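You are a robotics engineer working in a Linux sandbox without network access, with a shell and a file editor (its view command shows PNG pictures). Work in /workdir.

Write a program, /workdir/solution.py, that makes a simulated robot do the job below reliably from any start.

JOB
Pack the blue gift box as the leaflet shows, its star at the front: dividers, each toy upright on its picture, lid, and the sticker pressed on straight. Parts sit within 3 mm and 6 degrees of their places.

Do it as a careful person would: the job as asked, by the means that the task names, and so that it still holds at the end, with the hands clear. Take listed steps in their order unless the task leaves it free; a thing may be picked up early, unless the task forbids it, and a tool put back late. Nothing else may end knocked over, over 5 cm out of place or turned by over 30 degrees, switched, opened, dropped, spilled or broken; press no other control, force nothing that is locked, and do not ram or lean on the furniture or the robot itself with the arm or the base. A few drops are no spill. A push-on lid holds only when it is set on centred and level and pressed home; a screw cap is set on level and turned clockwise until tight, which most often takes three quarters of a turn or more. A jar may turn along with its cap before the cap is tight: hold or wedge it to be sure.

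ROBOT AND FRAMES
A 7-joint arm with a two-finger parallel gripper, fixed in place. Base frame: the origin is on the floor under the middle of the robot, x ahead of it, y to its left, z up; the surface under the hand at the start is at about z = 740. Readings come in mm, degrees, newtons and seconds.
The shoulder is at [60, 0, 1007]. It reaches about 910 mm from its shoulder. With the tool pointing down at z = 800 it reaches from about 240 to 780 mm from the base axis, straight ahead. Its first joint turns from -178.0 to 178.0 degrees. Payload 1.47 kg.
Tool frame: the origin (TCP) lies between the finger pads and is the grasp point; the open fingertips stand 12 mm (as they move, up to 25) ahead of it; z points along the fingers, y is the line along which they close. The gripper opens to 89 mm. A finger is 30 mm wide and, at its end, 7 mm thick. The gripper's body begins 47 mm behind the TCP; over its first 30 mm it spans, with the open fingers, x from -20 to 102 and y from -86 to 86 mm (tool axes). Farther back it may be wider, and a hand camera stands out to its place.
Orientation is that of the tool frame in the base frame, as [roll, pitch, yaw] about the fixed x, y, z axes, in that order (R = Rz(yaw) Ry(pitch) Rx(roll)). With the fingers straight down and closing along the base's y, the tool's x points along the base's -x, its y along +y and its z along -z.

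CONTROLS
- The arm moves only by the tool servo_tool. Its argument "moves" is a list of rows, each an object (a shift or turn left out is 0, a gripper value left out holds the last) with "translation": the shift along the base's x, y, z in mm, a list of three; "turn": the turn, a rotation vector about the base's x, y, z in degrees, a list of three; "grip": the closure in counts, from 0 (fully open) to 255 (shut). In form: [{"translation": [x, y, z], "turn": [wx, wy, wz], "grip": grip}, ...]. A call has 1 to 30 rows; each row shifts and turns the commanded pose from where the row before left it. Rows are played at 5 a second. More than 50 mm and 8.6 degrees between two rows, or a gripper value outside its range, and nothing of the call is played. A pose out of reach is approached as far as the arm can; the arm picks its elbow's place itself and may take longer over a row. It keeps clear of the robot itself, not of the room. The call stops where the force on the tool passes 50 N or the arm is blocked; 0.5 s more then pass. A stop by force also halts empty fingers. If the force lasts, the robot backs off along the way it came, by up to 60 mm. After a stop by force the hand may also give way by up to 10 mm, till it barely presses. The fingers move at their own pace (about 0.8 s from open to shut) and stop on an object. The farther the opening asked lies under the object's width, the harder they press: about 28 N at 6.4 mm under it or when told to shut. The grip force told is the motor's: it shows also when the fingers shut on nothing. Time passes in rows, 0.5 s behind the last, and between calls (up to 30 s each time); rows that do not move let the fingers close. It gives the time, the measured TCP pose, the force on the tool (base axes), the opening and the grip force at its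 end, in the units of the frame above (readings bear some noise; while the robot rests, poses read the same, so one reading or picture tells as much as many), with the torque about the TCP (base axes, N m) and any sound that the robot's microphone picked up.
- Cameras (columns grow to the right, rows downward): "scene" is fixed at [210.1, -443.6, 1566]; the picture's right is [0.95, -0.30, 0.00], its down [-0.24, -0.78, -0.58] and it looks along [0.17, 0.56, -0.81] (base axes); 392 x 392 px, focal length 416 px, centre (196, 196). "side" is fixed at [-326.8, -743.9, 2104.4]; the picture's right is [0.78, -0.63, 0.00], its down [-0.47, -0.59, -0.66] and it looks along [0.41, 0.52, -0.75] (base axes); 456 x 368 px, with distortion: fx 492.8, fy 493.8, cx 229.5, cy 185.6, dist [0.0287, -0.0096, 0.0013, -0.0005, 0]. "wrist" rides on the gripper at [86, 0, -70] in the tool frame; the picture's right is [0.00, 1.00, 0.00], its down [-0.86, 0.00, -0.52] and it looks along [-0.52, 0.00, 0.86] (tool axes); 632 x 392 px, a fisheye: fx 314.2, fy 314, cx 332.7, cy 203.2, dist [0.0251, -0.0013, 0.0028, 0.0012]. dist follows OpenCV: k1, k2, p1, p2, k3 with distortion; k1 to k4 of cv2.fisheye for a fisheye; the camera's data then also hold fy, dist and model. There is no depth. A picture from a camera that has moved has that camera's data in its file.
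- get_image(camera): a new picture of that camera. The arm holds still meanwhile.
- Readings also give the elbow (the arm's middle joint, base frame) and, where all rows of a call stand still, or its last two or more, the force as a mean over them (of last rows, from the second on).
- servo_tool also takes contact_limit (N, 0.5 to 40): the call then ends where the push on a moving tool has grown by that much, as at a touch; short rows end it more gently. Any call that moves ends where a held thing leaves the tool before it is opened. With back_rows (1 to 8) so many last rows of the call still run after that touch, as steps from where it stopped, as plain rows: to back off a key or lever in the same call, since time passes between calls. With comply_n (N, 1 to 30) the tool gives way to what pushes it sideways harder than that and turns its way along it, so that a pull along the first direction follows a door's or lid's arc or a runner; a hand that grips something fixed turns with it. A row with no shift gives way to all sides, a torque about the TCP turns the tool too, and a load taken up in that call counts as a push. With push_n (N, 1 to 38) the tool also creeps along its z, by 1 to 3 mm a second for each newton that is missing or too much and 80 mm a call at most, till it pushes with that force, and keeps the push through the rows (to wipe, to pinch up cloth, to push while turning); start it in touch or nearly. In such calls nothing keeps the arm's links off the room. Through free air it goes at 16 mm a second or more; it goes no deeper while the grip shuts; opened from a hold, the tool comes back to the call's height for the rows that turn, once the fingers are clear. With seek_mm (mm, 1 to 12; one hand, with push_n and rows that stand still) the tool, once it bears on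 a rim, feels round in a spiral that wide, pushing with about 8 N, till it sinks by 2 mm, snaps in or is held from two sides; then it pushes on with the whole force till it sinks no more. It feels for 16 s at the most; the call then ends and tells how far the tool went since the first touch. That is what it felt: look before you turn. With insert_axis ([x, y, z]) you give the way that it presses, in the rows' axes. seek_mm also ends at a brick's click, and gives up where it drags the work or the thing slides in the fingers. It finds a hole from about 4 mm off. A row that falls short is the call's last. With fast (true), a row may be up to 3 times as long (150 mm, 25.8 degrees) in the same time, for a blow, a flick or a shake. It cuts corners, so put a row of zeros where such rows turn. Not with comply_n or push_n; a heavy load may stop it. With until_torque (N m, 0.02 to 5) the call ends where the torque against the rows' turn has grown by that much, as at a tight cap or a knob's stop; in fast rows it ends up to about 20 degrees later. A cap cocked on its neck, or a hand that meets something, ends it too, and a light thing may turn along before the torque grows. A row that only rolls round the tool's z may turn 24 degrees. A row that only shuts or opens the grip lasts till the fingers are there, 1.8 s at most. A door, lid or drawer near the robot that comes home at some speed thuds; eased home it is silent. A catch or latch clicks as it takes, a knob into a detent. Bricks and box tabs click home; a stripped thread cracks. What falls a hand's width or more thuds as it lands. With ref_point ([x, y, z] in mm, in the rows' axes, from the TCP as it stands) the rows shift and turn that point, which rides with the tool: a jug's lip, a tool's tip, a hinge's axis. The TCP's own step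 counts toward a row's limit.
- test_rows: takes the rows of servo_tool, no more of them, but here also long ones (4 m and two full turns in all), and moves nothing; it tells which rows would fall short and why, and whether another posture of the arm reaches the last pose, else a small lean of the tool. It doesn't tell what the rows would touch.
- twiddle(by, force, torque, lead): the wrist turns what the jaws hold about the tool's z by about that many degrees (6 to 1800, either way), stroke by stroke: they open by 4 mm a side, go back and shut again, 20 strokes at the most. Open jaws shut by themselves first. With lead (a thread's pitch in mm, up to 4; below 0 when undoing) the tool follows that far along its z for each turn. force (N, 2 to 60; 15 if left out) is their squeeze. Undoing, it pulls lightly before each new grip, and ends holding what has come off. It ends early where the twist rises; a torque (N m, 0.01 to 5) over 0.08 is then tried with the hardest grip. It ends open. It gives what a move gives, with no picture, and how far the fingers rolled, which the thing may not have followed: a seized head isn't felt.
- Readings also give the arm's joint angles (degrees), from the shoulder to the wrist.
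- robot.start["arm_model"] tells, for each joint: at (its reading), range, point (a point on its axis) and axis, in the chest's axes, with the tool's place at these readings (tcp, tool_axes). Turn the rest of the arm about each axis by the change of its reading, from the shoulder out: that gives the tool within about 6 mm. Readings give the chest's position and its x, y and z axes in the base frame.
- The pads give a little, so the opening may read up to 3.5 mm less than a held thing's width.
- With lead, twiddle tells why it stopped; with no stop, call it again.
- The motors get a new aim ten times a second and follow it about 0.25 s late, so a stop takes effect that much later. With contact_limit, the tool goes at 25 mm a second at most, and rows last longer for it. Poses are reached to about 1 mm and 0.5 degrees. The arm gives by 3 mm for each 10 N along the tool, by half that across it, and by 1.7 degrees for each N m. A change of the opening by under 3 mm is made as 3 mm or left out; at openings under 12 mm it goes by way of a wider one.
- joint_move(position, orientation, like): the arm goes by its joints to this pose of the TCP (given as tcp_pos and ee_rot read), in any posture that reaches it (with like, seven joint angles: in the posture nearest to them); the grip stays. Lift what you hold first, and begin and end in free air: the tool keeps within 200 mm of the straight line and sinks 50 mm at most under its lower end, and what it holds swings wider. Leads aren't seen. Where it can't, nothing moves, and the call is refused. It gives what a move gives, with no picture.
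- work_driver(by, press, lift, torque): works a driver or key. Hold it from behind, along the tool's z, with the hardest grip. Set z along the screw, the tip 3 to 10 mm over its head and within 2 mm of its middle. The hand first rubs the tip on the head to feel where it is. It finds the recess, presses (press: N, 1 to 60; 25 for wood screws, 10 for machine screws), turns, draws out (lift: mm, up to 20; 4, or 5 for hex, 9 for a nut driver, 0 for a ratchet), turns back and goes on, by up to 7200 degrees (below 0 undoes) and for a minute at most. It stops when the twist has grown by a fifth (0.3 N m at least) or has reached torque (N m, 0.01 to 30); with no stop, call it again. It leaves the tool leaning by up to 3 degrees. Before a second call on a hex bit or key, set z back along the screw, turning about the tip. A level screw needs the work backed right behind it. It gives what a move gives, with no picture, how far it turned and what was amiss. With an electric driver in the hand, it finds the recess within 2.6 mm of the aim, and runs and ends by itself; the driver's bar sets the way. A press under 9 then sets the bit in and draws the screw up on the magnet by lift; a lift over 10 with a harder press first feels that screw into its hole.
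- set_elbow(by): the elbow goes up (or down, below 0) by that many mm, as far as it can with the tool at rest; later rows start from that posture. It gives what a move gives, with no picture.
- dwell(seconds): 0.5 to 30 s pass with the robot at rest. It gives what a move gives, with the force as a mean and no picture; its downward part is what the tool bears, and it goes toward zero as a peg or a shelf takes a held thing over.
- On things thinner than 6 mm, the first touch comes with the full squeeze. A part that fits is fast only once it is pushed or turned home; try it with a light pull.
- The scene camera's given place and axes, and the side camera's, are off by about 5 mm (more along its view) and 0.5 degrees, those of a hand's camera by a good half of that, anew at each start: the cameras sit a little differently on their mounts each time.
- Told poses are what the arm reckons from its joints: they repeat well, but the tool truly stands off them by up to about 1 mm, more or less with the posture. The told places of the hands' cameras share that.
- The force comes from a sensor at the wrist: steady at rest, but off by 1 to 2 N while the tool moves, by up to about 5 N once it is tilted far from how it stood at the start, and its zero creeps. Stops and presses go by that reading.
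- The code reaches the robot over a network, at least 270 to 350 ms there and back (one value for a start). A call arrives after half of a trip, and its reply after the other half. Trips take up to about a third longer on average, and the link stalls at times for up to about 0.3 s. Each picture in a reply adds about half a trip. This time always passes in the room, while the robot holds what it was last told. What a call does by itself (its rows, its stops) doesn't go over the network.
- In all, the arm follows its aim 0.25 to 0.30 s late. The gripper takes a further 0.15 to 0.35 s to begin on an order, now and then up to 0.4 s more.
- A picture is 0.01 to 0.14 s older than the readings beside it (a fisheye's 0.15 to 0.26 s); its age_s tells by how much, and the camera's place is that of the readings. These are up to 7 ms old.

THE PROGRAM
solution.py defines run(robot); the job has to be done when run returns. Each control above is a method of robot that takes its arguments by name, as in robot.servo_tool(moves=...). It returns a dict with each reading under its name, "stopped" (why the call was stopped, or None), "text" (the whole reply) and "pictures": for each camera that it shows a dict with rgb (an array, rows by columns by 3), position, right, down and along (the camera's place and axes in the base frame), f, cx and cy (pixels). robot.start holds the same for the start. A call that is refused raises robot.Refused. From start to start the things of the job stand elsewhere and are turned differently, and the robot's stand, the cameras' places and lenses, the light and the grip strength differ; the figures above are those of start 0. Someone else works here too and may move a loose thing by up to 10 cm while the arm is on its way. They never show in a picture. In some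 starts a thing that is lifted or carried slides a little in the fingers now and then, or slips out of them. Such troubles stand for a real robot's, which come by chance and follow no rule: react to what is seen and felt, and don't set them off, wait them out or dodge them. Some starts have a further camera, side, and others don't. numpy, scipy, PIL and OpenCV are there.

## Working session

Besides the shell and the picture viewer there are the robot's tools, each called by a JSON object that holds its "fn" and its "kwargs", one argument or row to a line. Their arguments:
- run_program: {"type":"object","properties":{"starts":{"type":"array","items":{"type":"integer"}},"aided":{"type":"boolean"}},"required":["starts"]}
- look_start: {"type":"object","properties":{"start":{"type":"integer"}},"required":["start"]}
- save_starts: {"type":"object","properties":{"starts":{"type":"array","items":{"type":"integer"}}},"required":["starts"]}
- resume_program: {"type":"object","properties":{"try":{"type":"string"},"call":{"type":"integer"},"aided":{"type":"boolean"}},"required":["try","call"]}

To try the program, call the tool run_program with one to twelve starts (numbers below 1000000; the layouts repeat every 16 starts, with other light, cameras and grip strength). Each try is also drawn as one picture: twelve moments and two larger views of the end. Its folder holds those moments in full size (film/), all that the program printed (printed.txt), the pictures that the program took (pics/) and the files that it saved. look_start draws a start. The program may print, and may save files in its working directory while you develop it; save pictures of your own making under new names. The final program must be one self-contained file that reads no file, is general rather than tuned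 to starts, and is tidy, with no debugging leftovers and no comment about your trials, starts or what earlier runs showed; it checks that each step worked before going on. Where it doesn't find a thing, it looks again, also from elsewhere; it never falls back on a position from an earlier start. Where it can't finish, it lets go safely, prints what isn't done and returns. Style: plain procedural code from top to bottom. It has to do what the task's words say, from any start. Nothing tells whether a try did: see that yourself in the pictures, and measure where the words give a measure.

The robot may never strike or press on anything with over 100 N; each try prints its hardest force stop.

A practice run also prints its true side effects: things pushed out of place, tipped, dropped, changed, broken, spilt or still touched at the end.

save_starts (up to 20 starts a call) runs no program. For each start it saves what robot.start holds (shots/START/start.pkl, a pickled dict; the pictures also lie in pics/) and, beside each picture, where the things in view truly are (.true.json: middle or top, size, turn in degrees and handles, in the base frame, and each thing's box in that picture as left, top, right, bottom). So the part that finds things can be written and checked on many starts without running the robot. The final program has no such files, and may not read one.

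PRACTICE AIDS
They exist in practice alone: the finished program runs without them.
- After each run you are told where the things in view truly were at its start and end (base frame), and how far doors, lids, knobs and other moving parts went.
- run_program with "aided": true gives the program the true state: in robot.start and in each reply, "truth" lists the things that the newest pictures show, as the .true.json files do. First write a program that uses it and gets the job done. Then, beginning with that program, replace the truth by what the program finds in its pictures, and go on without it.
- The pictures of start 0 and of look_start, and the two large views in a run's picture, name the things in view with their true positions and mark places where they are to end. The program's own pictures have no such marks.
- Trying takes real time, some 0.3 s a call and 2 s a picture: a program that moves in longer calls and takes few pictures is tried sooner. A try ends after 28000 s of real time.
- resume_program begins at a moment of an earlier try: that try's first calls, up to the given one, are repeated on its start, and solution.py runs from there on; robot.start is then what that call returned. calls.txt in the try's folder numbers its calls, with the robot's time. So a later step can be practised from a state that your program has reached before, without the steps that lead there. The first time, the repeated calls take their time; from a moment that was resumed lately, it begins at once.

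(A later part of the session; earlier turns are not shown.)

```bash
cd /workdir; ls; wc -l src/*; cat mk.sh; cat src/a_head.py src/b_vision.py
```

```text
__pycache__
common_x.py
dev
ex1.py
ex2.py
ex3.py
ex4.py
ex5.py
ex6.py
ex7.py
mk.sh
mont.py
pics
runs
shots
solution.py
src
src_bak1
src_bak2
src_bak3
src_bak4
start0
truth_tab.py
v
   84 src/a_head.py
  351 src/b_vision.py
  230 src/c_find.py
  145 src/c_loose.py
  145 src/d_move.py
  146 src/e_plan.py
  473 src/e_steps.py
   40 src/f_main.py
  187 src/f_mend.py
 1801 total
#!/bin/bash
cd /workdir; cat src/{a_head,b_vision,c_find,c_loose,d_move,e_plan,e_steps,f_mend,f_main}.py "$@" > solution.py; python3 -m py_compile solution.py; wc -l solution.py
"""Packs the blue gift box: dividers, nine toys, lid and sticker.

Everything is found with the wrist camera. Lengths are in mm and angles in degrees.
A pose is a pair (place, axes) in the base frame.
"""
from functools import partial
from itertools import product

import cv2
import numpy as np
from scipy.optimize import linear_sum_assignment
from scipy.spatial.transform import Rotation

UP = np.array([0.0, 0.0, 1.0])
SHOULDER = np.array([60.0, 0.0, 1007.0])
CAMERA = np.array([86.2, 0.0, -70.25]), Rotation.from_euler('ZX', [90, -31.15], True).as_matrix()

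# Colour classes: log(R/G), log(G/B) and log brightness against the table, then their spreads.
COLOURS = {
    'wood': (0.12, 0.27, 0.0, 0.04, 0.06, 0.35),
    'white': (0.0, 0.07, 0.25, 0.04, 0.07, 0.4),
    'dark': (-0.05, -0.05, -1.05, 0.07, 0.09, 0.35),
    'blue': (-0.26, -0.5, -0.45, 0.13, 0.15, 0.5),
    'yellow': (0.19, 1.0, 0.0, 0.06, 0.35, 0.45),
    'red': (0.98, 0.12, -0.5, 0.25, 0.12, 0.5),
    'green': (-0.65, 0.5, -0.5, 0.2, 0.12, 0.5),
    'teal': (-0.7, 0.02, -0.3, 0.25, 0.09, 0.5),
    'purple': (0.32, -0.44, -0.45, 0.09, 0.14, 0.4),
    'pink': (0.46, -0.2, 0.05, 0.12, 0.08, 0.4),
    'orange': (0.58, 0.72, -0.1, 0.1, 0.18, 0.4),
    'brown': (0.31, 0.35, -0.55, 0.06, 0.12, 0.35),
}
CLASS = {name: k for k, name in enumerate(COLOURS)}

# Toys are turned shapes: (height, radius) along the outline and (upper height, colour) of the bands.
TOYS = {
    'skittle': ([(0, 11.8), (11, 15), (30.5, 7.5), (38, 7), (40, 8.2), (44, 8.7), (47.5, 7.8), (50, 5.4), (53, 1)],
                [(35, 'red'), (38.5, 'white'), (54, 'red')]),
    'tree': ([(0, 13.6), (6, 13.6), (6.1, 18), (20, 10.5), (21.5, 14.5), (34, 8.3), (36, 9), (45, 9), (53, 0.5)],
             [(6, 'brown'), (54, 'green')]),
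    'rocket': ([(0, 17), (13, 11), (42, 11), (48, 7), (53, 1)],
               [(13, 'red'), (42, 'blue'), (54, 'white')]),
    'bell': ([(0, 18.5), (8, 13.5), (22, 11.5), (27, 6), (29, 5), (37, 6.3), (47, 6.3), (51, 3)],
             [(29, 'yellow'), (54, 'brown')]),
    'lighthouse': ([(0, 16), (35, 11), (35.1, 8.7), (45, 8.7), (45.1, 9.7), (52.5, 0.5)],
                   [(11.5, 'white'), (19.5, 'red'), (35.1, 'white'), (45, 'yellow'), (54, 'dark')]),
    'toadstool': ([(0, 12.5), (33, 8), (33.1, 16), (40, 16), (48.5, 8), (52, 1)],
                  [(33, 'white'), (54, 'orange')]),
    'drum': ([(0, 16), (5.5, 16), (5.6, 14.3), (40.5, 14.3), (40.6, 16), (45.3, 16), (45.4, 13.5), (46.3, 13.5)],
             [(5.5, 'yellow'), (40.5, 'purple'), (45.4, 'yellow'), (54, 'white')]),
    'cupcake': ([(0, 12), (19.5, 16.5), (19.6, 17.3), (29.5, 16.7), (31, 12), (41, 10.5), (43.5, 4), (47, 4.8), (52.5, 1)],
                [(19.5, 'white'), (44, 'pink'), (54, 'red')]),
    'tower': ([(0, 15.3), (6, 15.3), (8, 11.5), (36, 11.5), (36.1, 14), (45, 14), (45.1, 11), (53, 0.5)],
              [(36, 'teal'), (45.1, 'white'), (54, 'teal')]),
}
# Dividers: length, colour, and place in the box (x, y, yaw).
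DIVIDERS = {'back divider': (169, 'white', (0, 24.75, 0)), 'front divider': (169, 'white', (0, -24.75, 0)),
            'right divider': (151, 'yellow', (27.75, 0, 90)), 'left divider': (151, 'yellow', (-27.75, 0, 90))}
CELLS = [(x, y) for y in (49.5, 0, -49.5) for x in (55.5, 0, -55.5)]
# How far above a toy's foot the fingertips take it.
GRIP_HEIGHT = {'drum': 41.0, 'tower': 40.0, 'toadstool': 38.0}
STICKER_HEIGHT = 75.5
# Half the length and width of the ground that things cover.
FOOTPRINTS = {'box': (88, 79), 'lid': (92, 83), 'sticker': (20, 20), 'leaflet': (200, 150), **dict.fromkeys(DIVIDERS, (90, 8))}

# Spreads of a fit (shift and turn in the thing's own axes) for a thing that stands on something level.
STANDING = (15, 15, 0, 0, 0, 8)
# How far the hand can pitch before more than its fingertips touch the table.
PITCHES = (-55, 47)

W = {'table': 740.0, 'mount': np.zeros(6), 'wood': np.array([150.0, 132.0, 100.0]),
     'seen': {}, 'home': {}, 'fallen': set(), 'failed': [], 'closed': False,
     'aims': {kind: np.zeros(3) for kind in TOYS}}
ARM = {}
LOAD = {}


class Trouble(Exception):
    """A step did not work out."""


def require(fine, trouble):
    if not fine:
        raise Trouble(trouble)


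# ---------------------------------------------------------------- geometry

def turn(vector):
    return Rotation.from_rotvec(vector, degrees=True).as_matrix()


def about_z(angle):
    return turn(angle * UP)


def unit(v):
    return v / np.linalg.norm(v, axis=-1, keepdims=True)


def wrap(angle):
    return (angle + 180) % 360 - 180


def heading(v):
    return np.degrees(np.arctan2(v[1], v[0]))


def bearing(place):
    return heading(place - SHOULDER)


def tilt(pose):
    return np.degrees(np.arccos(np.clip(pose[1][2, 2], -1, 1)))


def upright(x, y, height, yaw=0.0):
    return np.array([x, y, W['table'] + height]), about_z(yaw)


def outward(pose, points):
    """Points of a pose's own frame, in the base frame."""
    return np.asarray(points, float) @ pose[1].T + pose[0]


def inward(pose, points):
    return (np.asarray(points, float) - pose[0]) @ pose[1]


def compose(pose, local):
    return outward(pose, local[0]), pose[1] @ local[1]


def inverse(pose):
    return -pose[0] @ pose[1], pose[1].T


def turned(pose, vector):
    return pose[0], pose[1] @ turn(vector)


def raised(pose, height):
    return pose[0] + height * UP, pose[1]


def apart(a, b):
    """The distance and the angle between two poses."""
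    return np.linalg.norm(a[0] - b[0]), np.degrees(Rotation.from_matrix(a[1] @ b[1].T).magnitude())


def nudged(pose, change):
    """The pose after a shift and a turn in its own axes."""
    return outward(pose, change[:3]), pose[1] @ turn(change[3:6])


def grid(xs, ys, zs=(0,)):
    return np.stack(np.meshgrid(xs, ys, zs, indexing='ij'), -1).reshape(-1, 3).astype(float)


def tip_reach(width):
    """How far the fingertips stand ahead of the TCP."""
    return np.interp(width, [0, 6, 11, 22, 33, 44, 67, 89], [24.4, 25.1, 25.4, 25.4, 24.9, 23.7, 19.6, 12.2])


# ---------------------------------------------------------------- pictures

def eye(view):
    return compose(nudged(view['tool'], W['mount']), CAMERA)


def project(view, points):
    q = inward(eye(view), points)
    off = np.hypot(q[..., 0], q[..., 1]) + 1e-9
    angle = np.minimum(np.arctan2(off, q[..., 2]), 1.4)
    bent = angle * np.polyval(view['lens'], angle * angle)
    return q[..., :2] * (bent / off)[..., None] * view['focal'] + view['centre']


def sample(image, pixels):
    flat = pixels.reshape(-1, 2)
    padded = np.resize(flat, (len(flat) // 1024 + 1, 1024, 2)).astype(np.float32)
    values = cv2.remap(image, padded, None, cv2.INTER_LINEAR)
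    return values.reshape((-1,) + image.shape[2:])[:len(flat)].reshape(pixels.shape[:-1] + image.shape[2:])


def features(rgb):
    logs = np.log(np.maximum(rgb, 0) + 10)
    return np.stack([logs[..., 0] - logs[..., 1], logs[..., 1] - logs[..., 2], np.log(rgb.mean(-1) + 10)], -1)


def sharpened(rgb):
    """Gives each pixel the colour of its calmest neighbour, so that few mixed colours stay along the edges."""
    unrest = sum(cv2.Sobel(rgb, -1, k, 1 - k) ** 2 for k in (0, 1)).sum(-1)
    shifts = [(i, j) for i in (0, -1, 1) for j in (0, -1, 1)]
    calmest = np.argmin([np.roll(unrest, shift, (0, 1)) for shift in shifts], axis=0)
    return np.choose(calmest[..., None], [np.roll(rgb, shift, (0, 1)) for shift in shifts])


def make_view(picture, width):
    """A picture with its camera, a likelihood map for each colour class and a mask of what the fingers leave free."""
    axes = Rotation.from_matrix(np.array([picture['right'], picture['down'], picture['along']]).T).as_matrix()
    tool = compose((np.array(picture['position'], float), axes), inverse(CAMERA))
    view = {'tool': tool,
            'lens': np.append(np.array(picture['dist'][:4])[::-1], 1.0),
            'focal': np.array([picture['f'], picture['fy']]),
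            'centre': np.array([picture['cx'], picture['cy']]) - 0.5}
    rgb = cv2.GaussianBlur(picture['rgb'].astype(np.float32), (0, 0), 0.6)
    raw = features(rgb)
    wood = (abs(raw[..., 0] - 0.13) < 0.11) & (abs(raw[..., 1] - 0.31) < 0.13) & (rgb[..., 1] > 55)
    if wood.mean() > 0.03:
        W['wood'] = np.median(rgb[wood], axis=0)
    view['rgb'] = rgb * (np.array([150, 132, 100]) / W['wood']).astype(np.float32)
    seen = features(sharpened(view['rgb'])) - np.float32([0, 0, np.log(137)])
    table = np.float32(list(COLOURS.values()))
    odds = np.array([(1 + (((seen - row[:3]) / row[3:]) ** 2).sum(-1) / 5) ** -4 / row[3:].prod() ** 0.5
                     for row in table])
    free = np.ones(rgb.shape[:2], np.uint8)
    tip = tip_reach(width)
    for side in (-1, 1):
        for inner, outer, ahead in ((-0.5, 8.5, 0), (0, 14, 16), (0, 30, 36)):
            part = grid((-18, 17), side * (width / 2 + np.array([inner, outer])), (tip + 1 - ahead, -47))
            hull = cv2.convexHull(np.round(project(view, outward(tool, part))).astype(np.int32))
            cv2.fillConvexPoly(free, hull, 0)
    view['free'] = (free * (rgb.max(-1) > 4)).astype(np.float32)
    view['class'] = (odds / odds.sum(0)).astype(np.float32)
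    return view


# ---------------------------------------------------------------- fitting edges

def edge(start, end, out, colour, step=4.0):
    """Rows (point, tangent, outward direction, class) along a straight edge that has the colour inside."""
    start, end = np.array(start, float), np.array(end, float)
    count = max(3, int(np.linalg.norm(end - start) / step))
    points = start + (np.arange(count)[:, None] + 0.5) / count * (end - start)
    return np.hstack([points, np.tile([*unit(end - start), *out, CLASS[colour]], (count, 1))])


def block_outline(low, high, colour, camera, step=4.0):
    """The outline of a block as it is seen from a camera place given in the block's frame."""
    ends, rows = np.array([low, high], float), []
    for along in range(3):
        a, b = (along + 1) % 3, (along + 2) % 3
        for i, j in ((0, 0), (0, 1), (1, 0), (1, 1)):
            corners = ends.copy()
            corners[:, a], corners[:, b] = ends[i, a], ends[j, b]
            out = np.zeros(3)
            out[a], out[b] = 2 * i - 1, 2 * j - 1
            facing = (camera - corners[0]) * out > 0
            if facing[a] != facing[b]:
                rows.append(edge(corners[0], corners[1], out, colour, step))
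    return np.vstack(rows)


def find_edges(view, pose, rows, reach):
    """Seeks each edge point up to reach pixels across its edge. Gives those found and how many are in sight."""
    points = outward(pose, rows[:, :3])
    pixels = project(view, points)
    tangent = unit(project(view, points + 0.2 * rows[:, 3:6] @ pose[1].T) - pixels)
    normal = tangent[:, ::-1] * [1, -1]
    normal *= np.sign(((project(view, points + 0.2 * rows[:, 6:9] @ pose[1].T) - pixels) * normal).sum(1))[:, None]
    steps = np.arange(-reach - 2, reach + 2.1, 0.5)
    line = pixels[:, None] + steps[:, None] * normal[:, None]
    inside = np.zeros(line.shape[:2])
    for k in np.unique(rows[:, 9]).astype(int):
        inside[rows[:, 9] == k] = sample(view['class'][k], line[rows[:, 9] == k])
    free = sample(view['free'], line) > 0.99
    drop = (inside[:, :-8] + inside[:, 1:-7] - inside[:, 7:-1] - inside[:, 8:]) / 2 * free[:, :-8] * free[:, 8:]
    best = (drop * (1 - 0.3 * (steps[4:-4] / reach) ** 2)).argmax(1)
    found = drop[np.arange(len(rows)), best] > 0.4
    offset = steps[4:-4][best]
    near = np.arange(-2.5, 2.6, 0.5)
    for _ in range(2):
        colours = sample(view['rgb'], pixels[:, None] + (offset[:, None] + near)[..., None] * normal[:, None])
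        contrast = colours[:, :2].mean(1) - colours[:, -2:].mean(1)
        slope = np.maximum((-np.diff(colours, axis=1) * contrast[:, None]).sum(2), 0) ** 2 + 1e-9
        offset = offset + slope @ (near[1:] - 0.25) / slope.sum(1)
    in_sight = free[:, len(steps) // 2].sum()
    return rows[found, :3], (pixels + offset[:, None] * normal)[found], normal[found], in_sight


def robust_solve(residuals, x, spread, scale):
    """Gauss-Newton on pixel residuals that leaves outliers aside. spread is the prior; 0 fixes a value."""
    free = np.flatnonzero(spread)
    x = x.copy()
    for _ in range(4):
        r = residuals(x)
        slope = np.array([(residuals(x + 0.05 * np.eye(len(x))[k]) - r) / 0.05 for k in free]).T
        weight = 1 / (1 + (r / scale) ** 2) ** 2
        normal = slope.T @ (slope * weight[:, None]) + np.diag(1 / spread[free] ** 2)
        x[free] -= np.linalg.solve(normal, slope.T @ (weight * r) + x[free] / spread[free] ** 2)
    return x, residuals(x)


def fit_edges(views, model, pose, spread, reach=12):
    """Fits a pose to edges. model(camera place) gives them; spread has six more values to fit the camera's mount.

    Gives the pose and the share of the edges in sight that agree with it.
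    """
    spread = np.array(spread, float)
    mount = W['mount'].copy()
    x = np.zeros(len(spread))

    def placed(values):
        if len(values) > 6:
            W['mount'] = mount + values[6:]
        return nudged(pose, values)

    def residuals(values):
        now = placed(values)
        return np.concatenate([((project(view, outward(now, points)) - pixels) * normals).sum(1)
                               for view, (points, pixels, normals, _) in zip(views, hits)])

    for limit in (reach, reach, reach / 2, 3, 2):
        now = placed(x)
        hits = [find_edges(view, now, model(inward(now, eye(view)[0])), round(limit)) for view in views]
        x, errors = robust_solve(residuals, x, spread, limit / 2)
    return placed(x), (abs(errors) < 1.2).sum() / max(sum(hit[3] for hit in hits), 10)


# ---------------------------------------------------------------- matching colours

def toy_rings(kind):
    """Rings along a toy's outline, about its middle, and the class of each band between two of them."""
    outline, bands = np.array(TOYS[kind][0]), TOYS[kind][1]
    tops = np.array([top for top, _ in bands])
    heights = np.union1d(outline[:, 0], tops[:-1])
    circle = np.array([about_z(angle)[:, 0] for angle in range(0, 360, 15)])
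    rings = np.interp(heights, *outline.T)[:, None, None] * circle + (heights - 26)[:, None, None] * UP
    return rings, [CLASS[bands[k][1]] for k in np.searchsorted(tops, heights[1:] - 0.01)]


def toy_foot(kind, pose):
    """The height of a toy's lowest point."""
    return outward(pose, toy_rings(kind)[0])[..., 2].min()


def unhidden(camera, places, points, kind, margin):
    """Which points, seen at or about places, no wall of the box and no divider of another kind hides from a camera."""
    screens = [(compose(W['seen']['box'], (about_z(yaw) @ [0, aside, 62], about_z(yaw))), length, 62)
               for yaw, aside, length in ((0, 76, 176), (90, 85, 158), (180, 76, 176), (270, 85, 158))]
    screens += [(pose, DIVIDERS[name][0], 36) for name, pose in W['seen'].items() if name in DIVIDERS and name != kind]
    clear = np.ones(len(points), bool)
    for pose, length, height in screens:
        source, ends, aims = (inward(pose, one) for one in (camera, places, points))
        x, _, z = (source + (aims - source) * source[1] / (source[1] - aims[:, [1]])).T
        behind = ends[..., 1] * np.sign(source[1]) < margin
        clear &= ~behind | (abs(x) > length / 2 + margin) | (abs(z + height / 2) > height / 2 + margin)
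    return clear


def window(view, place, size):
    """The part of a view about a place, at size mm to a pixel: what each class gains and weighs at each pixel."""
    camera = eye(view)[0]
    axes = np.linalg.svd((place - camera)[None])[2][[1, 2]]
    axes = np.vstack([axes, unit(place - camera)]).T
    span = np.arange(-55, 55, size)
    points = place + grid(span, span)[:, [1, 0]] @ axes[:, :2].T
    pixels = project(view, points)
    weights = sample(view['free'], pixels) * unhidden(camera, place, points, None, 0)
    weights = weights * np.where(np.arange(len(CLASS)) == CLASS['white'], 0.4, 1.0)[:, None]
    gains = (2 * np.array([sample(layer, pixels) for layer in view['class']]) - 1) * weights
    return {'eye': (camera, axes), 'focal': np.linalg.norm(place - camera) / size, 'centre': 55 / size,
            'shape': (len(span), len(span)), 'gains': gains, 'weights': weights}


def cover(rings, classes, pose, part):
    """Paints a toy into a window. Gives, for each class, what it gains there and the weight of the pixels it covers."""
    seen = inward(part['eye'], outward(pose, rings))
    pixels = np.int32(16 * (seen[..., :2] / seen[..., 2:] * part['focal'] + part['centre']))
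    canvas = np.zeros(part['shape'], np.uint8)
    middles = (rings[1:, 0, 2] + rings[:-1, 0, 2]) / 2
    for k in np.argsort(-abs(middles - inward(pose, part['eye'][0])[2])):
        cv2.fillConvexPoly(canvas, cv2.convexHull(pixels[k:k + 2].reshape(-1, 2)), classes[k], shift=4)
    painted = np.flatnonzero(canvas)
    where = canvas.ravel()[painted], painted
    return np.array([np.bincount(where[0], part[name][where], len(CLASS)) for name in ('gains', 'weights')])


def main_colours(kind):
    return sorted({colour for _, colour in TOYS[kind][1]} - {'white', 'brown', 'dark'})


def likeness(views, kind, pose):
    """How well the views show each one of a toy's colours at a pose, from 0 to 1."""
    gains, weights = sum(cover(*toy_rings(kind), pose, window(view, pose[0], 1.0)) for view in views)
    shares = (gains + weights + 2) / (2 * weights + 40)
    return np.exp(np.average(np.log(shares), weights=np.sqrt(weights) + 40 * np.isin(list(CLASS), main_colours(kind))))


def fit_toy(views, kind, pose, spread, size=0.5):
    """Moves a toy, within the spread in its own axes, until it covers its colours. Gives the pose and the agreement."""
    spread = np.array(spread, float)
    rings, classes = toy_rings(kind)
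    parts = [window(view, pose[0], size) for view in views]
    moves = np.diag([1, 1, 1, 2.5, 2.5, 2.5])[spread > 0]
    pairs = [a + sign * b for k, a in enumerate(moves) for b in moves[:k] for sign in (-1, 1)]
    moves = np.vstack([moves] + pairs)

    def worth(change):
        now = nudged(pose, change)
        gain, weight = sum(cover(rings, classes, now, part) for part in parts).sum(1) * size ** 2
        gain -= 50 * max(W['table'] - 1 - outward(now, rings)[..., 2].min(), 0) ** 2
        return gain - 5 * ((change / np.maximum(spread, 1e-6)) ** 2).sum(), gain / max(weight, 300 * len(views))

    x = np.zeros(6)
    best = worth(x)
    for step in size * np.array([8, 4, 2, 1, 0.5]):
        for _ in range(10):
            before = best
            for change in np.vstack([moves, -moves]):
                tried = worth(x + step * change)
                if tried[0] > best[0]:
                    x, best = x + step * change, tried
            if best is before:
                break
    return nudged(pose, x), best[1]


def centre_toy(view, kind, pose):
    """Seen from straight above, a standing toy is a set of circles. Gives the pose at their centre, and their roundness."""
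    camera = eye(view)[0]
    widest = max(radius * (camera[2] - pose[0][2]) / (camera[2] - pose[0][2] + 26 - height)
                 for height, radius in TOYS[kind][0])
    spokes = np.array([about_z(angle)[:, 0] for angle in range(0, 360, 10)])
    logs = np.log(view['rgb'] + 10)
    place = pose[0]
    for step, count in ((1.0, 9), (0.3, 4), (0.1, 3)):
        places = place + step * grid(range(-count, count + 1), range(-count, count + 1))
        circles = np.arange(3, widest + 2.5, max(step, 0.4))[:, None, None] * spokes
        slopes = np.diff(sample(logs, project(view, places[:, None, None] + circles)), axis=1)
        slopes /= np.sqrt(np.linalg.norm(slopes, axis=-1, keepdims=True) + 0.005)
        even = (slopes.mean(2) ** 2).sum((1, 2))
        place = places[even.argmax()]
    return (place, pose[1]), even.max() / (slopes[even.argmax()] ** 2).mean(1).sum()
```

```bash
cd /workdir; cat src/c_find.py src/c_loose.py
```

```text
# ---------------------------------------------------------------- models

def lid_edges(camera):
    rows = [block_outline((-92, -83, 0), (92, 83, 22), 'blue', camera)]
    for a in (-1, 1):
        for b in (-1, 1):
            rows.append(edge((a * 8.25, b * 25, 22), (a * 8.25, b * 80, 22), (-a, 0, 0), 'blue'))
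            rows.append(edge((a * 58, b * 8.25, 22), (a * 89, b * 8.25, 22), (0, -b, 0), 'blue'))
    rows = np.vstack(rows)
    return rows[(abs(rows[:, 0]) > 8) & (abs(rows[:, 1]) > 8)]


def box_edges(camera):
    if W['closed']:
        rows = lid_edges(camera - 44 * UP)
        return rows[rows[:, 2] > 1] + np.append(44 * UP, np.zeros(7))
    return block_outline((-88, -79, 0), (88, 79, 62), 'blue', camera)


def divider_edges(kind, camera):
    """The rim of a divider's top edge, about the middle of that edge. From close by, only the camera's end of it."""
    length, colour, _ = DIVIDERS[kind]
    end = length / 2
    rows = [edge((1 - end, 1.5 * side, 0), (end - 1, 1.5 * side, 0), (0, side, 0), colour, 2) for side in (-1, 1)]
    rows += [edge((side * end, -0.8, 0), (side * end, 0.8, 0), (side, 0, 0), colour, 0.16) for side in (-1, 1)]
    rows = np.vstack(rows)
    return rows if camera[2] > 130 else rows[rows[:, 0] * np.sign(camera[0]) > end - 10]


def plate_edges(kind, pose, camera):
    """The outline of a divider that lies at about this pose, as far as nothing hides it."""
    length, colour, _ = DIVIDERS[kind]
    rows = block_outline((-length / 2, -1.5, -36), (length / 2, 1.5, 0), colour, camera, 2)
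    points = outward(pose, rows[:, :3])
    return rows[unhidden(outward(pose, camera), points, points, kind, 4) | (np.arange(len(rows)) == 0)]


def sticker_edges(camera):
    rows = [edge((22 * a, low, 0), (22 * a, high, 0), (a, 0, 0), 'white', 2) for a in (-1, 1)
            for low, high in ((-27, -6), (7, 27))]
    return np.vstack(rows + [edge((-21, 28 * b, 0), (21, 28 * b, 0), (0, b, 0), 'white', 2) for b in (-1, 1)])


def free_end_edges(camera):
    rows = sticker_edges(camera)
    return rows[rows[:, 1] > 0]


def frame_marks(x, y):
    return np.vstack([grid(np.arange(-x, x, 3), (-y, y)), grid((-x, x), np.arange(-y, y, 3))])


def pattern(kind):
    """How a thing looks from above: a height, the span of yaws, and (marks, classes, weight) terms."""
    if kind == 'box' and W['closed']:
        return 65, *pattern('lid')[1:]
    if kind == 'box':
        return 55, 180, [(frame_marks(86, 77), ['blue'], 0.6),
                         (grid(range(-60, 61, 6), range(-54, 55, 6)), ['white'], 0.5)]
    if kind == 'lid':
        cross = np.vstack([grid(range(-84, 85, 3), (-3, 3)), grid((-3, 3), range(-75, 76, 3))])
        quarters = grid(np.r_[-84:-17:6, 18:85:6], np.r_[-78:-17:6, 18:79:6])
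        return 22, 180, [(quarters, ['blue'], 0.6), (cross, ['yellow'], 0.4), (frame_marks(102, 93), ['blue'], -0.4)]
    if kind == 'sticker':
        feeder = np.vstack([grid(range(-39, 40, 6), range(36, 80, 6)), grid((-39, -30, 30, 39), range(12, 36, 6))])
        return STICKER_HEIGHT, 360, [(frame_marks(18, 24), ['white', 'pink'], 0.4), (feeder, ['dark'], 0.4),
                                     (grid(range(-12, 13, 3), range(-21, -2, 3)), ['pink'], 0.6),
                                     (grid((-33, 33), range(-27, -8, 3)), ['white'], -0.3)]
    if kind == 'leaflet':
        xs = range(-200, 201, 6)
        sheet, foot = grid(xs, range(6, 120, 6)), grid(xs, (3, 6, 9))
        table = np.vstack([grid(xs, (-12, -9, -6)), grid(np.r_[-245:-215:3, 215:245:3], (0, 6, 12))])
        return 0, 360, [(sheet, ['white', 'blue'], 0.6), (sheet, ['blue'], 5.0), (foot, ['white'], 0.6), (table, ['wood'], 0.8)]
    if kind in DIVIDERS:
        length, colour, _ = DIVIDERS[kind]
        xs = np.arange(6 - length / 2, length / 2 - 5, 3)
        return 41, 180, [(grid(xs, (0,)), [colour], 1.0), (grid(xs, (-12, 12)), ['white', 'blue', 'dark'], -1.0),
                         (grid(xs, (-6, 6)), [colour], -0.4),
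                         (grid((-length / 2 - 8, length / 2 + 8), (0,)), [colour], -0.2)]
    colours = sorted({colour for _, colour in TOYS[kind][1]})
    disc, ring = grid(range(-15, 16, 3), range(-15, 16, 3)), frame_marks(33, 33)
    terms = [(disc, [colour], 8.0) for colour in main_colours(kind)]
    return 26, 1, terms + [(disc, colours, 0.6), (ring, colours, -0.6), (ring, ['wood'], 0.6)]


# ---------------------------------------------------------------- searching

def ranked(found):
    """Pairs of something and its score, the best first."""
    return sorted(found, key=lambda one: -one[1])


def share(view, names):
    """How likely each pixel is to have one of these colours."""
    return sum(view['class'][CLASS[name]] for name in names)


def clearness(view, points):
    """How well a view shows these points: near, steep and free of the fingers."""
    way = eye(view)[0] - points
    distance = np.linalg.norm(way, axis=-1)
    return sample(view['free'], project(view, points)) * (way[..., 2] / distance) ** 2 * (300 / distance) ** 2


def best_views(views, point, count):
    spots = point + grid((-25, 0, 25), (-25, 0, 25))
    return sorted(views, key=lambda view: -clearness(view, spots).min())[:count]


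def scan(views, kind, count, taken=()):
    """The likeliest places of a thing on a plan of the table that is made from the views."""
    height, span, terms = pattern(kind)
    xs = np.arange(-840, 840, 3.0)
    plan = grid(xs + 60, xs, (W['table'] + height,)).reshape(len(xs), len(xs), 3)
    weights = [clearness(view, plan) ** 3 for view in views]
    pixels = [project(view, plan) for view in views]
    layers = [sum(w * sample(share(view, names), at) for view, w, at in zip(views, weights, pixels))
              / (sum(weights) + 1e-4) for _, names, _ in terms]
    layers = [cv2.GaussianBlur(layer.astype(np.float32), (0, 0), 0.5) for layer in layers]
    best, yaws = np.full(plan.shape[:2], -1.0), np.zeros(plan.shape[:2])
    for yaw in np.arange(0, span, 2.5 if kind in DIVIDERS else 6):
        score = 0
        for (marks, _, weight), layer in zip(terms, layers):
            cells = np.round(marks @ about_z(yaw).T / 3).astype(int)[:, :2]
            half = abs(cells).max()
            kernel = np.zeros((2 * half + 1,) * 2, np.float32)
            np.add.at(kernel, tuple((cells + half).T), weight / len(marks))
            score = score + np.minimum(cv2.filter2D(layer, -1, kernel), 1 if weight <= 1 else 0.6 / (len(terms) - 3))
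        yaws[score > best] = yaw
        best = np.maximum(best, score)
    best[np.hypot(xs[:, None], xs) > 840] = -1
    for pose, half in taken:
        best[(abs(inward(pose, plan)[..., :2]) < half).all(-1)] = -1
    found = []
    for _ in range(count):
        i, j = np.unravel_index(best.argmax(), best.shape)
        found.append(((plan[i, j].copy(), about_z(yaws[i, j])), best[i, j]))
        near = abs(inward(found[-1][0], plan))
        best[(near[..., 0] < (120 if kind in DIVIDERS else 27)) & (near[..., 1] < 27)] = -1
    return found


def within_box(place):
    return (abs(inward(W['seen']['box'], place)[:2]) < (85, 76)).all()


def refit_toy(view, kind, pose):
    rough, agreement = fit_toy([view], kind, pose, (15, 15, 0, 0, 0, 0))
    if agreement > 0.25 and apart(rough, pose)[0] > 6:
        return rough
    pose, roundness = centre_toy(view, kind, pose)
    return pose if roundness > 0.4 and (agreement > 0.25 or within_box(pose[0])) else None


def refit_divider(view, kind, pose):
    """Its two ends tell where a standing divider is along its length, and whether it is down in its rack."""
    model = partial(divider_edges, kind)
    pose, agreement = ranked(fit_edges([view], model, (outward(pose, (shift, 0, 0)), pose[1]), (15, 15, 6, 0, 0, 8), 16)
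                             for shift in sorted(range(-48, 49, 12), key=abs))[0]
    if abs(pose[0][2] - W['table'] - 41) < 4:
        pose, agreement = fit_edges([view], model, upright(*pose[0][:2], 41, heading(pose[1][:, 0])), STANDING, 8)
    return pose if agreement > 0.75 else None


def refit(view, kind, pose, spread=STANDING, reach=16):
    """The pose of a thing after fitting it to a view, or None where that doesn't show it there."""
    if kind in TOYS:
        return refit_toy(view, kind, pose)
    if kind in DIVIDERS and spread == STANDING:
        return refit_divider(view, kind, pose)
    models = {'box': box_edges, 'lid': lid_edges, 'sticker': sticker_edges, 'free end': free_end_edges}
    pose, agreement = fit_edges([view], models.get(kind, partial(divider_edges, kind)), pose, spread, reach)
    return pose if agreement > 0.5 else None


def seek(views, kind, taken=()):
    """Where the views show a thing on the table, the likeliest place first."""
    found = []
    for pose, score in scan(views, kind, 6 if kind in TOYS else 3, taken):
        near = best_views(views, pose[0], 2)
        if kind in TOYS:
            fits = [fit_toy([view], kind, pose, (15, 15, 0, 0, 0, 0), 1.0) for view in near]
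            pose, agreement = ranked(fits)[0]
            score = (score + agreement) / 2 - 0.13
        elif kind in ('box', 'lid') and score > 0.45:
            base = outward(pose, (0, 0, W['table'] - pose[0][2]))
            fits = [fit_edges(near, box_edges if kind == 'box' else lid_edges, (base, pose[1] @ about_z(yaw)),
                              (15, 15, 2, 0, 0, 8), 14) for yaw in (0, 90)]
            pose, score = ranked(fits)[0]
        if score > 0.3:
            found.append((pose, score))
    return ranked(found)


def match(view, points, classes):
    """For each set of points, how well their colours agree with the view, from -1 to 1."""
    pixels = project(view, points)
    gain = np.full(pixels.shape[:-1], -1.0)
    for k in np.unique(classes):
        gain[..., classes == k] += 2 * sample(view['class'][k], pixels[..., classes == k, :])
    weight = np.where(classes == CLASS['white'], 0.4, 1.0)
    return gain * sample(view['free'], pixels) @ weight / weight.sum()


def floor_picture(kind):
    """Marks on a toy's picture, about the middle of its cell, and their classes."""
    outline, bands = TOYS[kind]
    spots = grid(range(-18, 19), range(1, 53))
    spots = spots[abs(spots[:, 0]) < np.interp(spots[:, 1], *np.array(outline).T, right=0)]
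    band = np.searchsorted([top for top, _ in bands], spots[:, 1])
    return (spots - [0, 26.5, 0]) * 0.735 + 4 * UP, np.array([CLASS[colour] for _, colour in bands])[band]


def read_floor(views, box):
    """The box's pose with its star at the front, and the cell whose picture shows each toy."""
    floor_view = best_views(views, box[0], 1)[0]
    readings = []
    for yaw in (0, 180):
        pose = box[0], box[1] @ about_z(yaw)
        scores = [match(floor_view, outward(pose, [marks + [x, y, 0] for x, y in CELLS]), classes)
                  for marks, classes in map(floor_picture, TOYS)]
        _, cells = linear_sum_assignment(scores, maximize=True)
        star = outward(pose, grid(range(-4, 5, 2), (-79,), range(24, 43, 2)))
        shown = [sample(view['class'][CLASS['yellow']] * view['free'], project(view, star)).mean()
                 for view in views if inward(pose, eye(view)[0])[1] < -160]
        readings.append((np.array(scores)[range(9), cells].mean() + max(shown, default=0), pose, cells))
    _, pose, cells = max(readings, key=lambda reading: reading[0])
    return pose, {kind: CELLS[cell] for cell, kind in sorted(zip(cells, TOYS))}


# ---------------------------------------------------------------- things that lie or lean in any way

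def any_toy_pose(views, kind, place):
    """The best fit of a toy about the first view's line of sight to a place, and its score."""
    rings, classes = toy_rings(kind)
    camera = eye(views[0])[0]
    leans = [about_z(yaw) @ turn([0, lean, 0]) for lean, step in ((0, 360), (45, 45), (90, 30), (135, 45), (180, 360))
             for yaw in range(0, 360, step)]
    starts = []
    for height in (14, 32, 50, 70, 95):
        spot = place + (camera - place) * (W['table'] + height - place[2]) / (camera[2] - place[2])
        parts = [window(view, spot, 2.0) for view in views]
        poses = [(spot + shift * axes[:, 2], axes) for axes in leans for shift in (-7, 7)]
        starts += [(pose, sum(cover(rings[:, ::2], classes, pose, part)[0].sum() for part in parts)) for pose in poses]
    fits = [fit_toy(views, kind, pose, (20, 20, 20, 40, 40, 0), 1.5) for pose, _ in ranked(starts)[:4]]
    pose, agreement = fit_toy(views, kind, ranked(fits)[0][0], (20, 20, 20, 40, 40, 0), 0.7)
    return pose, np.sqrt(max(agreement, 0.05) * likeness(views, kind, pose)) * (toy_foot(kind, pose) < W['table'] + 82)


def hunt(views, terms, near, wobble):
    """The poses about a place that put marks on their colours, by a random search."""
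    random = np.random.default_rng(0)
    middle = terms[0][0].mean(0)

    def worth(x):
        axes = Rotation.from_euler('xyz', x[:, 3:], True).as_matrix()
        score = np.zeros(len(x))
        for (marks, _, weight), layer in zip(terms, layers):
            points = x[:, None, :3] + (marks - middle) @ axes.transpose(0, 2, 1)
            score += weight * np.mean([sample(one, project(view, points)) for view, one in zip(views, layer)], (0, 2))
            score -= 0.02 * (weight > 0) * np.maximum(W['table'] - points[..., 2].min(1), 0)
        return score

    x = random.uniform(-1, 1, (30000, 6)) * [100, 100, 48, wobble, 60, 90] + [*near[:2], W['table'] + 50, 0, 0, 0]
    for blur, keep, rounds in ((6, 1500, 50), (3, 600, 80), (1.5, 150, 80)):
        layers = [[cv2.GaussianBlur(share(view, names) * view['free'] + 0.4 * (1 - view['free']), (0, 0), blur)
                   for view in views] for _, names, _ in terms]
        x = x[np.argsort(-worth(x))[:keep]]
        scores = worth(x)
        for _ in range(rounds):
            tried = x + random.normal(0, blur, x.shape) * [1, 1, 1, 3, 0.7, 0.7] * random.uniform(0.3, 1.6, (keep, 1))
            gained = worth(tried)
            x[gained > scores], scores = tried[gained > scores], np.maximum(gained, scores)
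    found = []
    for one, score in ranked(zip(x, scores)):
        axes = Rotation.from_euler('xyz', one[3:], True).as_matrix()
        pose = one[:3] - axes @ middle, axes
        if all(np.greater(apart(pose, other), (6, 15)).any() for other, _ in found):
            found.append((pose, score))
    return found[:4]


def other_edge(divider):
    return nudged(divider, np.array([0, 0, -36, 180, 0, 0]))


def slot_contrast(views, kind, pose):
    """How much more the faces show slots where a divider at this pose has them than at its other edge."""
    def shown(view, heights):
        slots = grid((-aside, aside), (0,), heights)[:, None]
        inside, beside = (np.log(sample(view['rgb'], project(view, outward(pose, slots + grid(xs, (0,))))) + 10)
                          for xs in (np.linspace(-1.5, 1.5, 5), (-6, 6)))
        return np.linalg.norm(inside - beside.mean(1, keepdims=True), axis=-1).max(1).mean()

    aside, sign = (27.75, 1) if DIVIDERS[kind][0] > 160 else (24.75, -1)
    return sign * np.mean([shown(view, (-5, -8, -11)) - shown(view, (-25, -28, -31)) for view in views])


def stamp(view, points, size):
    """A mask of the pixels about some points."""
    rows, columns = view['free'].shape
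    hits = np.histogram2d(*project(view, points).T, (np.arange(columns + 1) - 0.5, np.arange(rows + 1) - 0.5))[0].T
    return cv2.dilate(np.uint8(hits > 0), np.ones((size, size))) > 0


def divider_face(kind, step):
    half = DIVIDERS[kind][0] / 2
    return grid(np.arange(step / 2 - half, half, step), (0,), np.arange(step / 2 - 36, 0, step))


def without_lookalikes(view, kind):
    """The view without what else has a divider's colour: its twin, the box's lining and all that reaches the border."""
    colour, box = DIVIDERS[kind][1], W['seen']['box']
    known = np.zeros(view['free'].shape, bool)
    for name, pose in W['seen'].items():
        if name in DIVIDERS and name != kind and DIVIDERS[name][1] == colour:
            known |= stamp(view, outward(pose, divider_face(name, 1.5)), 7)
    if colour == 'white':
        pictures = np.vstack([marks[classes != CLASS['white']] + [*W['cells'][toy], 0]
                              for toy, (marks, classes) in zip(TOYS, map(floor_picture, TOYS))])
        opening = grid(range(-85, 86), range(-76, 77), (62,))
        known |= stamp(view, outward(box, opening), 3) & ~stamp(view, outward(box, pictures), 3)
        labels = cv2.connectedComponents(cv2.dilate(np.uint8((share(view, [colour]) > 0.4) & ~known), np.ones((5, 5))))[1]
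        border = np.concatenate([labels[0], labels[-1], labels[:, 0], labels[:, -1]])
        known |= np.isin(labels, border[border > 0])
    return dict(view, free=view['free'] * ~known)


def face_share(views, kind, pose):
    """How much of a divider's face, where the views show it, has its colour."""
    face = outward(pose, divider_face(kind, 3))
    coloured = total = 0
    for view in views:
        camera, pixels = eye(view)[0], project(view, face)
        weights = sample(view['free'], pixels) * unhidden(camera, face, face, kind, 0)
        weights = weights * abs(unit(face - camera) @ pose[1][:, 1])
        coloured, total = coloured + weights @ sample(share(view, [DIVIDERS[kind][1]]), pixels), total + weights.sum()
    return coloured / (total + 60)


def any_divider_pose(views, kind, place):
    length, colour, _ = DIVIDERS[kind]
    xs = np.linspace(3 - length / 2, length / 2 - 3, 12)
    halo = np.vstack([grid(xs[::2], (0,), (-42, 6)), grid(xs[1::2], (-7, 7), (-18,)),
                      grid((-length / 2 - 6, length / 2 + 6), (0,), range(-30, -5, 6))])
    terms = [(grid(xs, (0,), (-4, -18, -32)), [colour], 1.0), (halo, [colour], -0.7)]
    telling = [without_lookalikes(view, kind) for view in views]
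    fits = []
    for pose, _ in hunt(telling, terms, place, 90):
        pose, agreement = fit_edges(telling, partial(plate_edges, kind, pose), pose, (8, 8, 8, 15, 8, 8), 8)
        pose = pose if slot_contrast(views, kind, pose) > 0 else other_edge(pose)
        fits.append((pose, np.sqrt(agreement) * face_share(telling, kind, pose)))
    return ranked(fits)[0]


def any_lid_pose(views, kind, place):
    terms = [(marks[::5] + 22 * UP, names, weight) for marks, names, weight in pattern(kind)[2]]
    return ranked(fit_edges(views, lid_edges, turned(pose, yaw * UP), (10, 10, 15, 8, 8, 8), 14)
                  for pose, _ in hunt(views, terms, place, 50) for yaw in (0, 90))[0]


def on_table(place):
    """True for a place in front of the robot and of the leaflet, and no higher than things can lie."""
    behind = (abs(inward(W['seen']['leaflet'], place)[:2]) < (260, 140)).all()
    return (200 < np.hypot(*(place - SHOULDER)[:2]) < 830 and -60 < bearing(place) < 120
            and place[2] < W['table'] + 115 and not behind)


def any_pose(views, kind, place):
    """The likeliest pose of a toy, a divider or the lid near a place, and its score."""
    finder = any_toy_pose if kind in TOYS else any_divider_pose if kind in DIVIDERS else any_lid_pose
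    pose, score = finder(best_views(views, place, 4), kind, place)
    return pose, score * on_table(pose[0])
```

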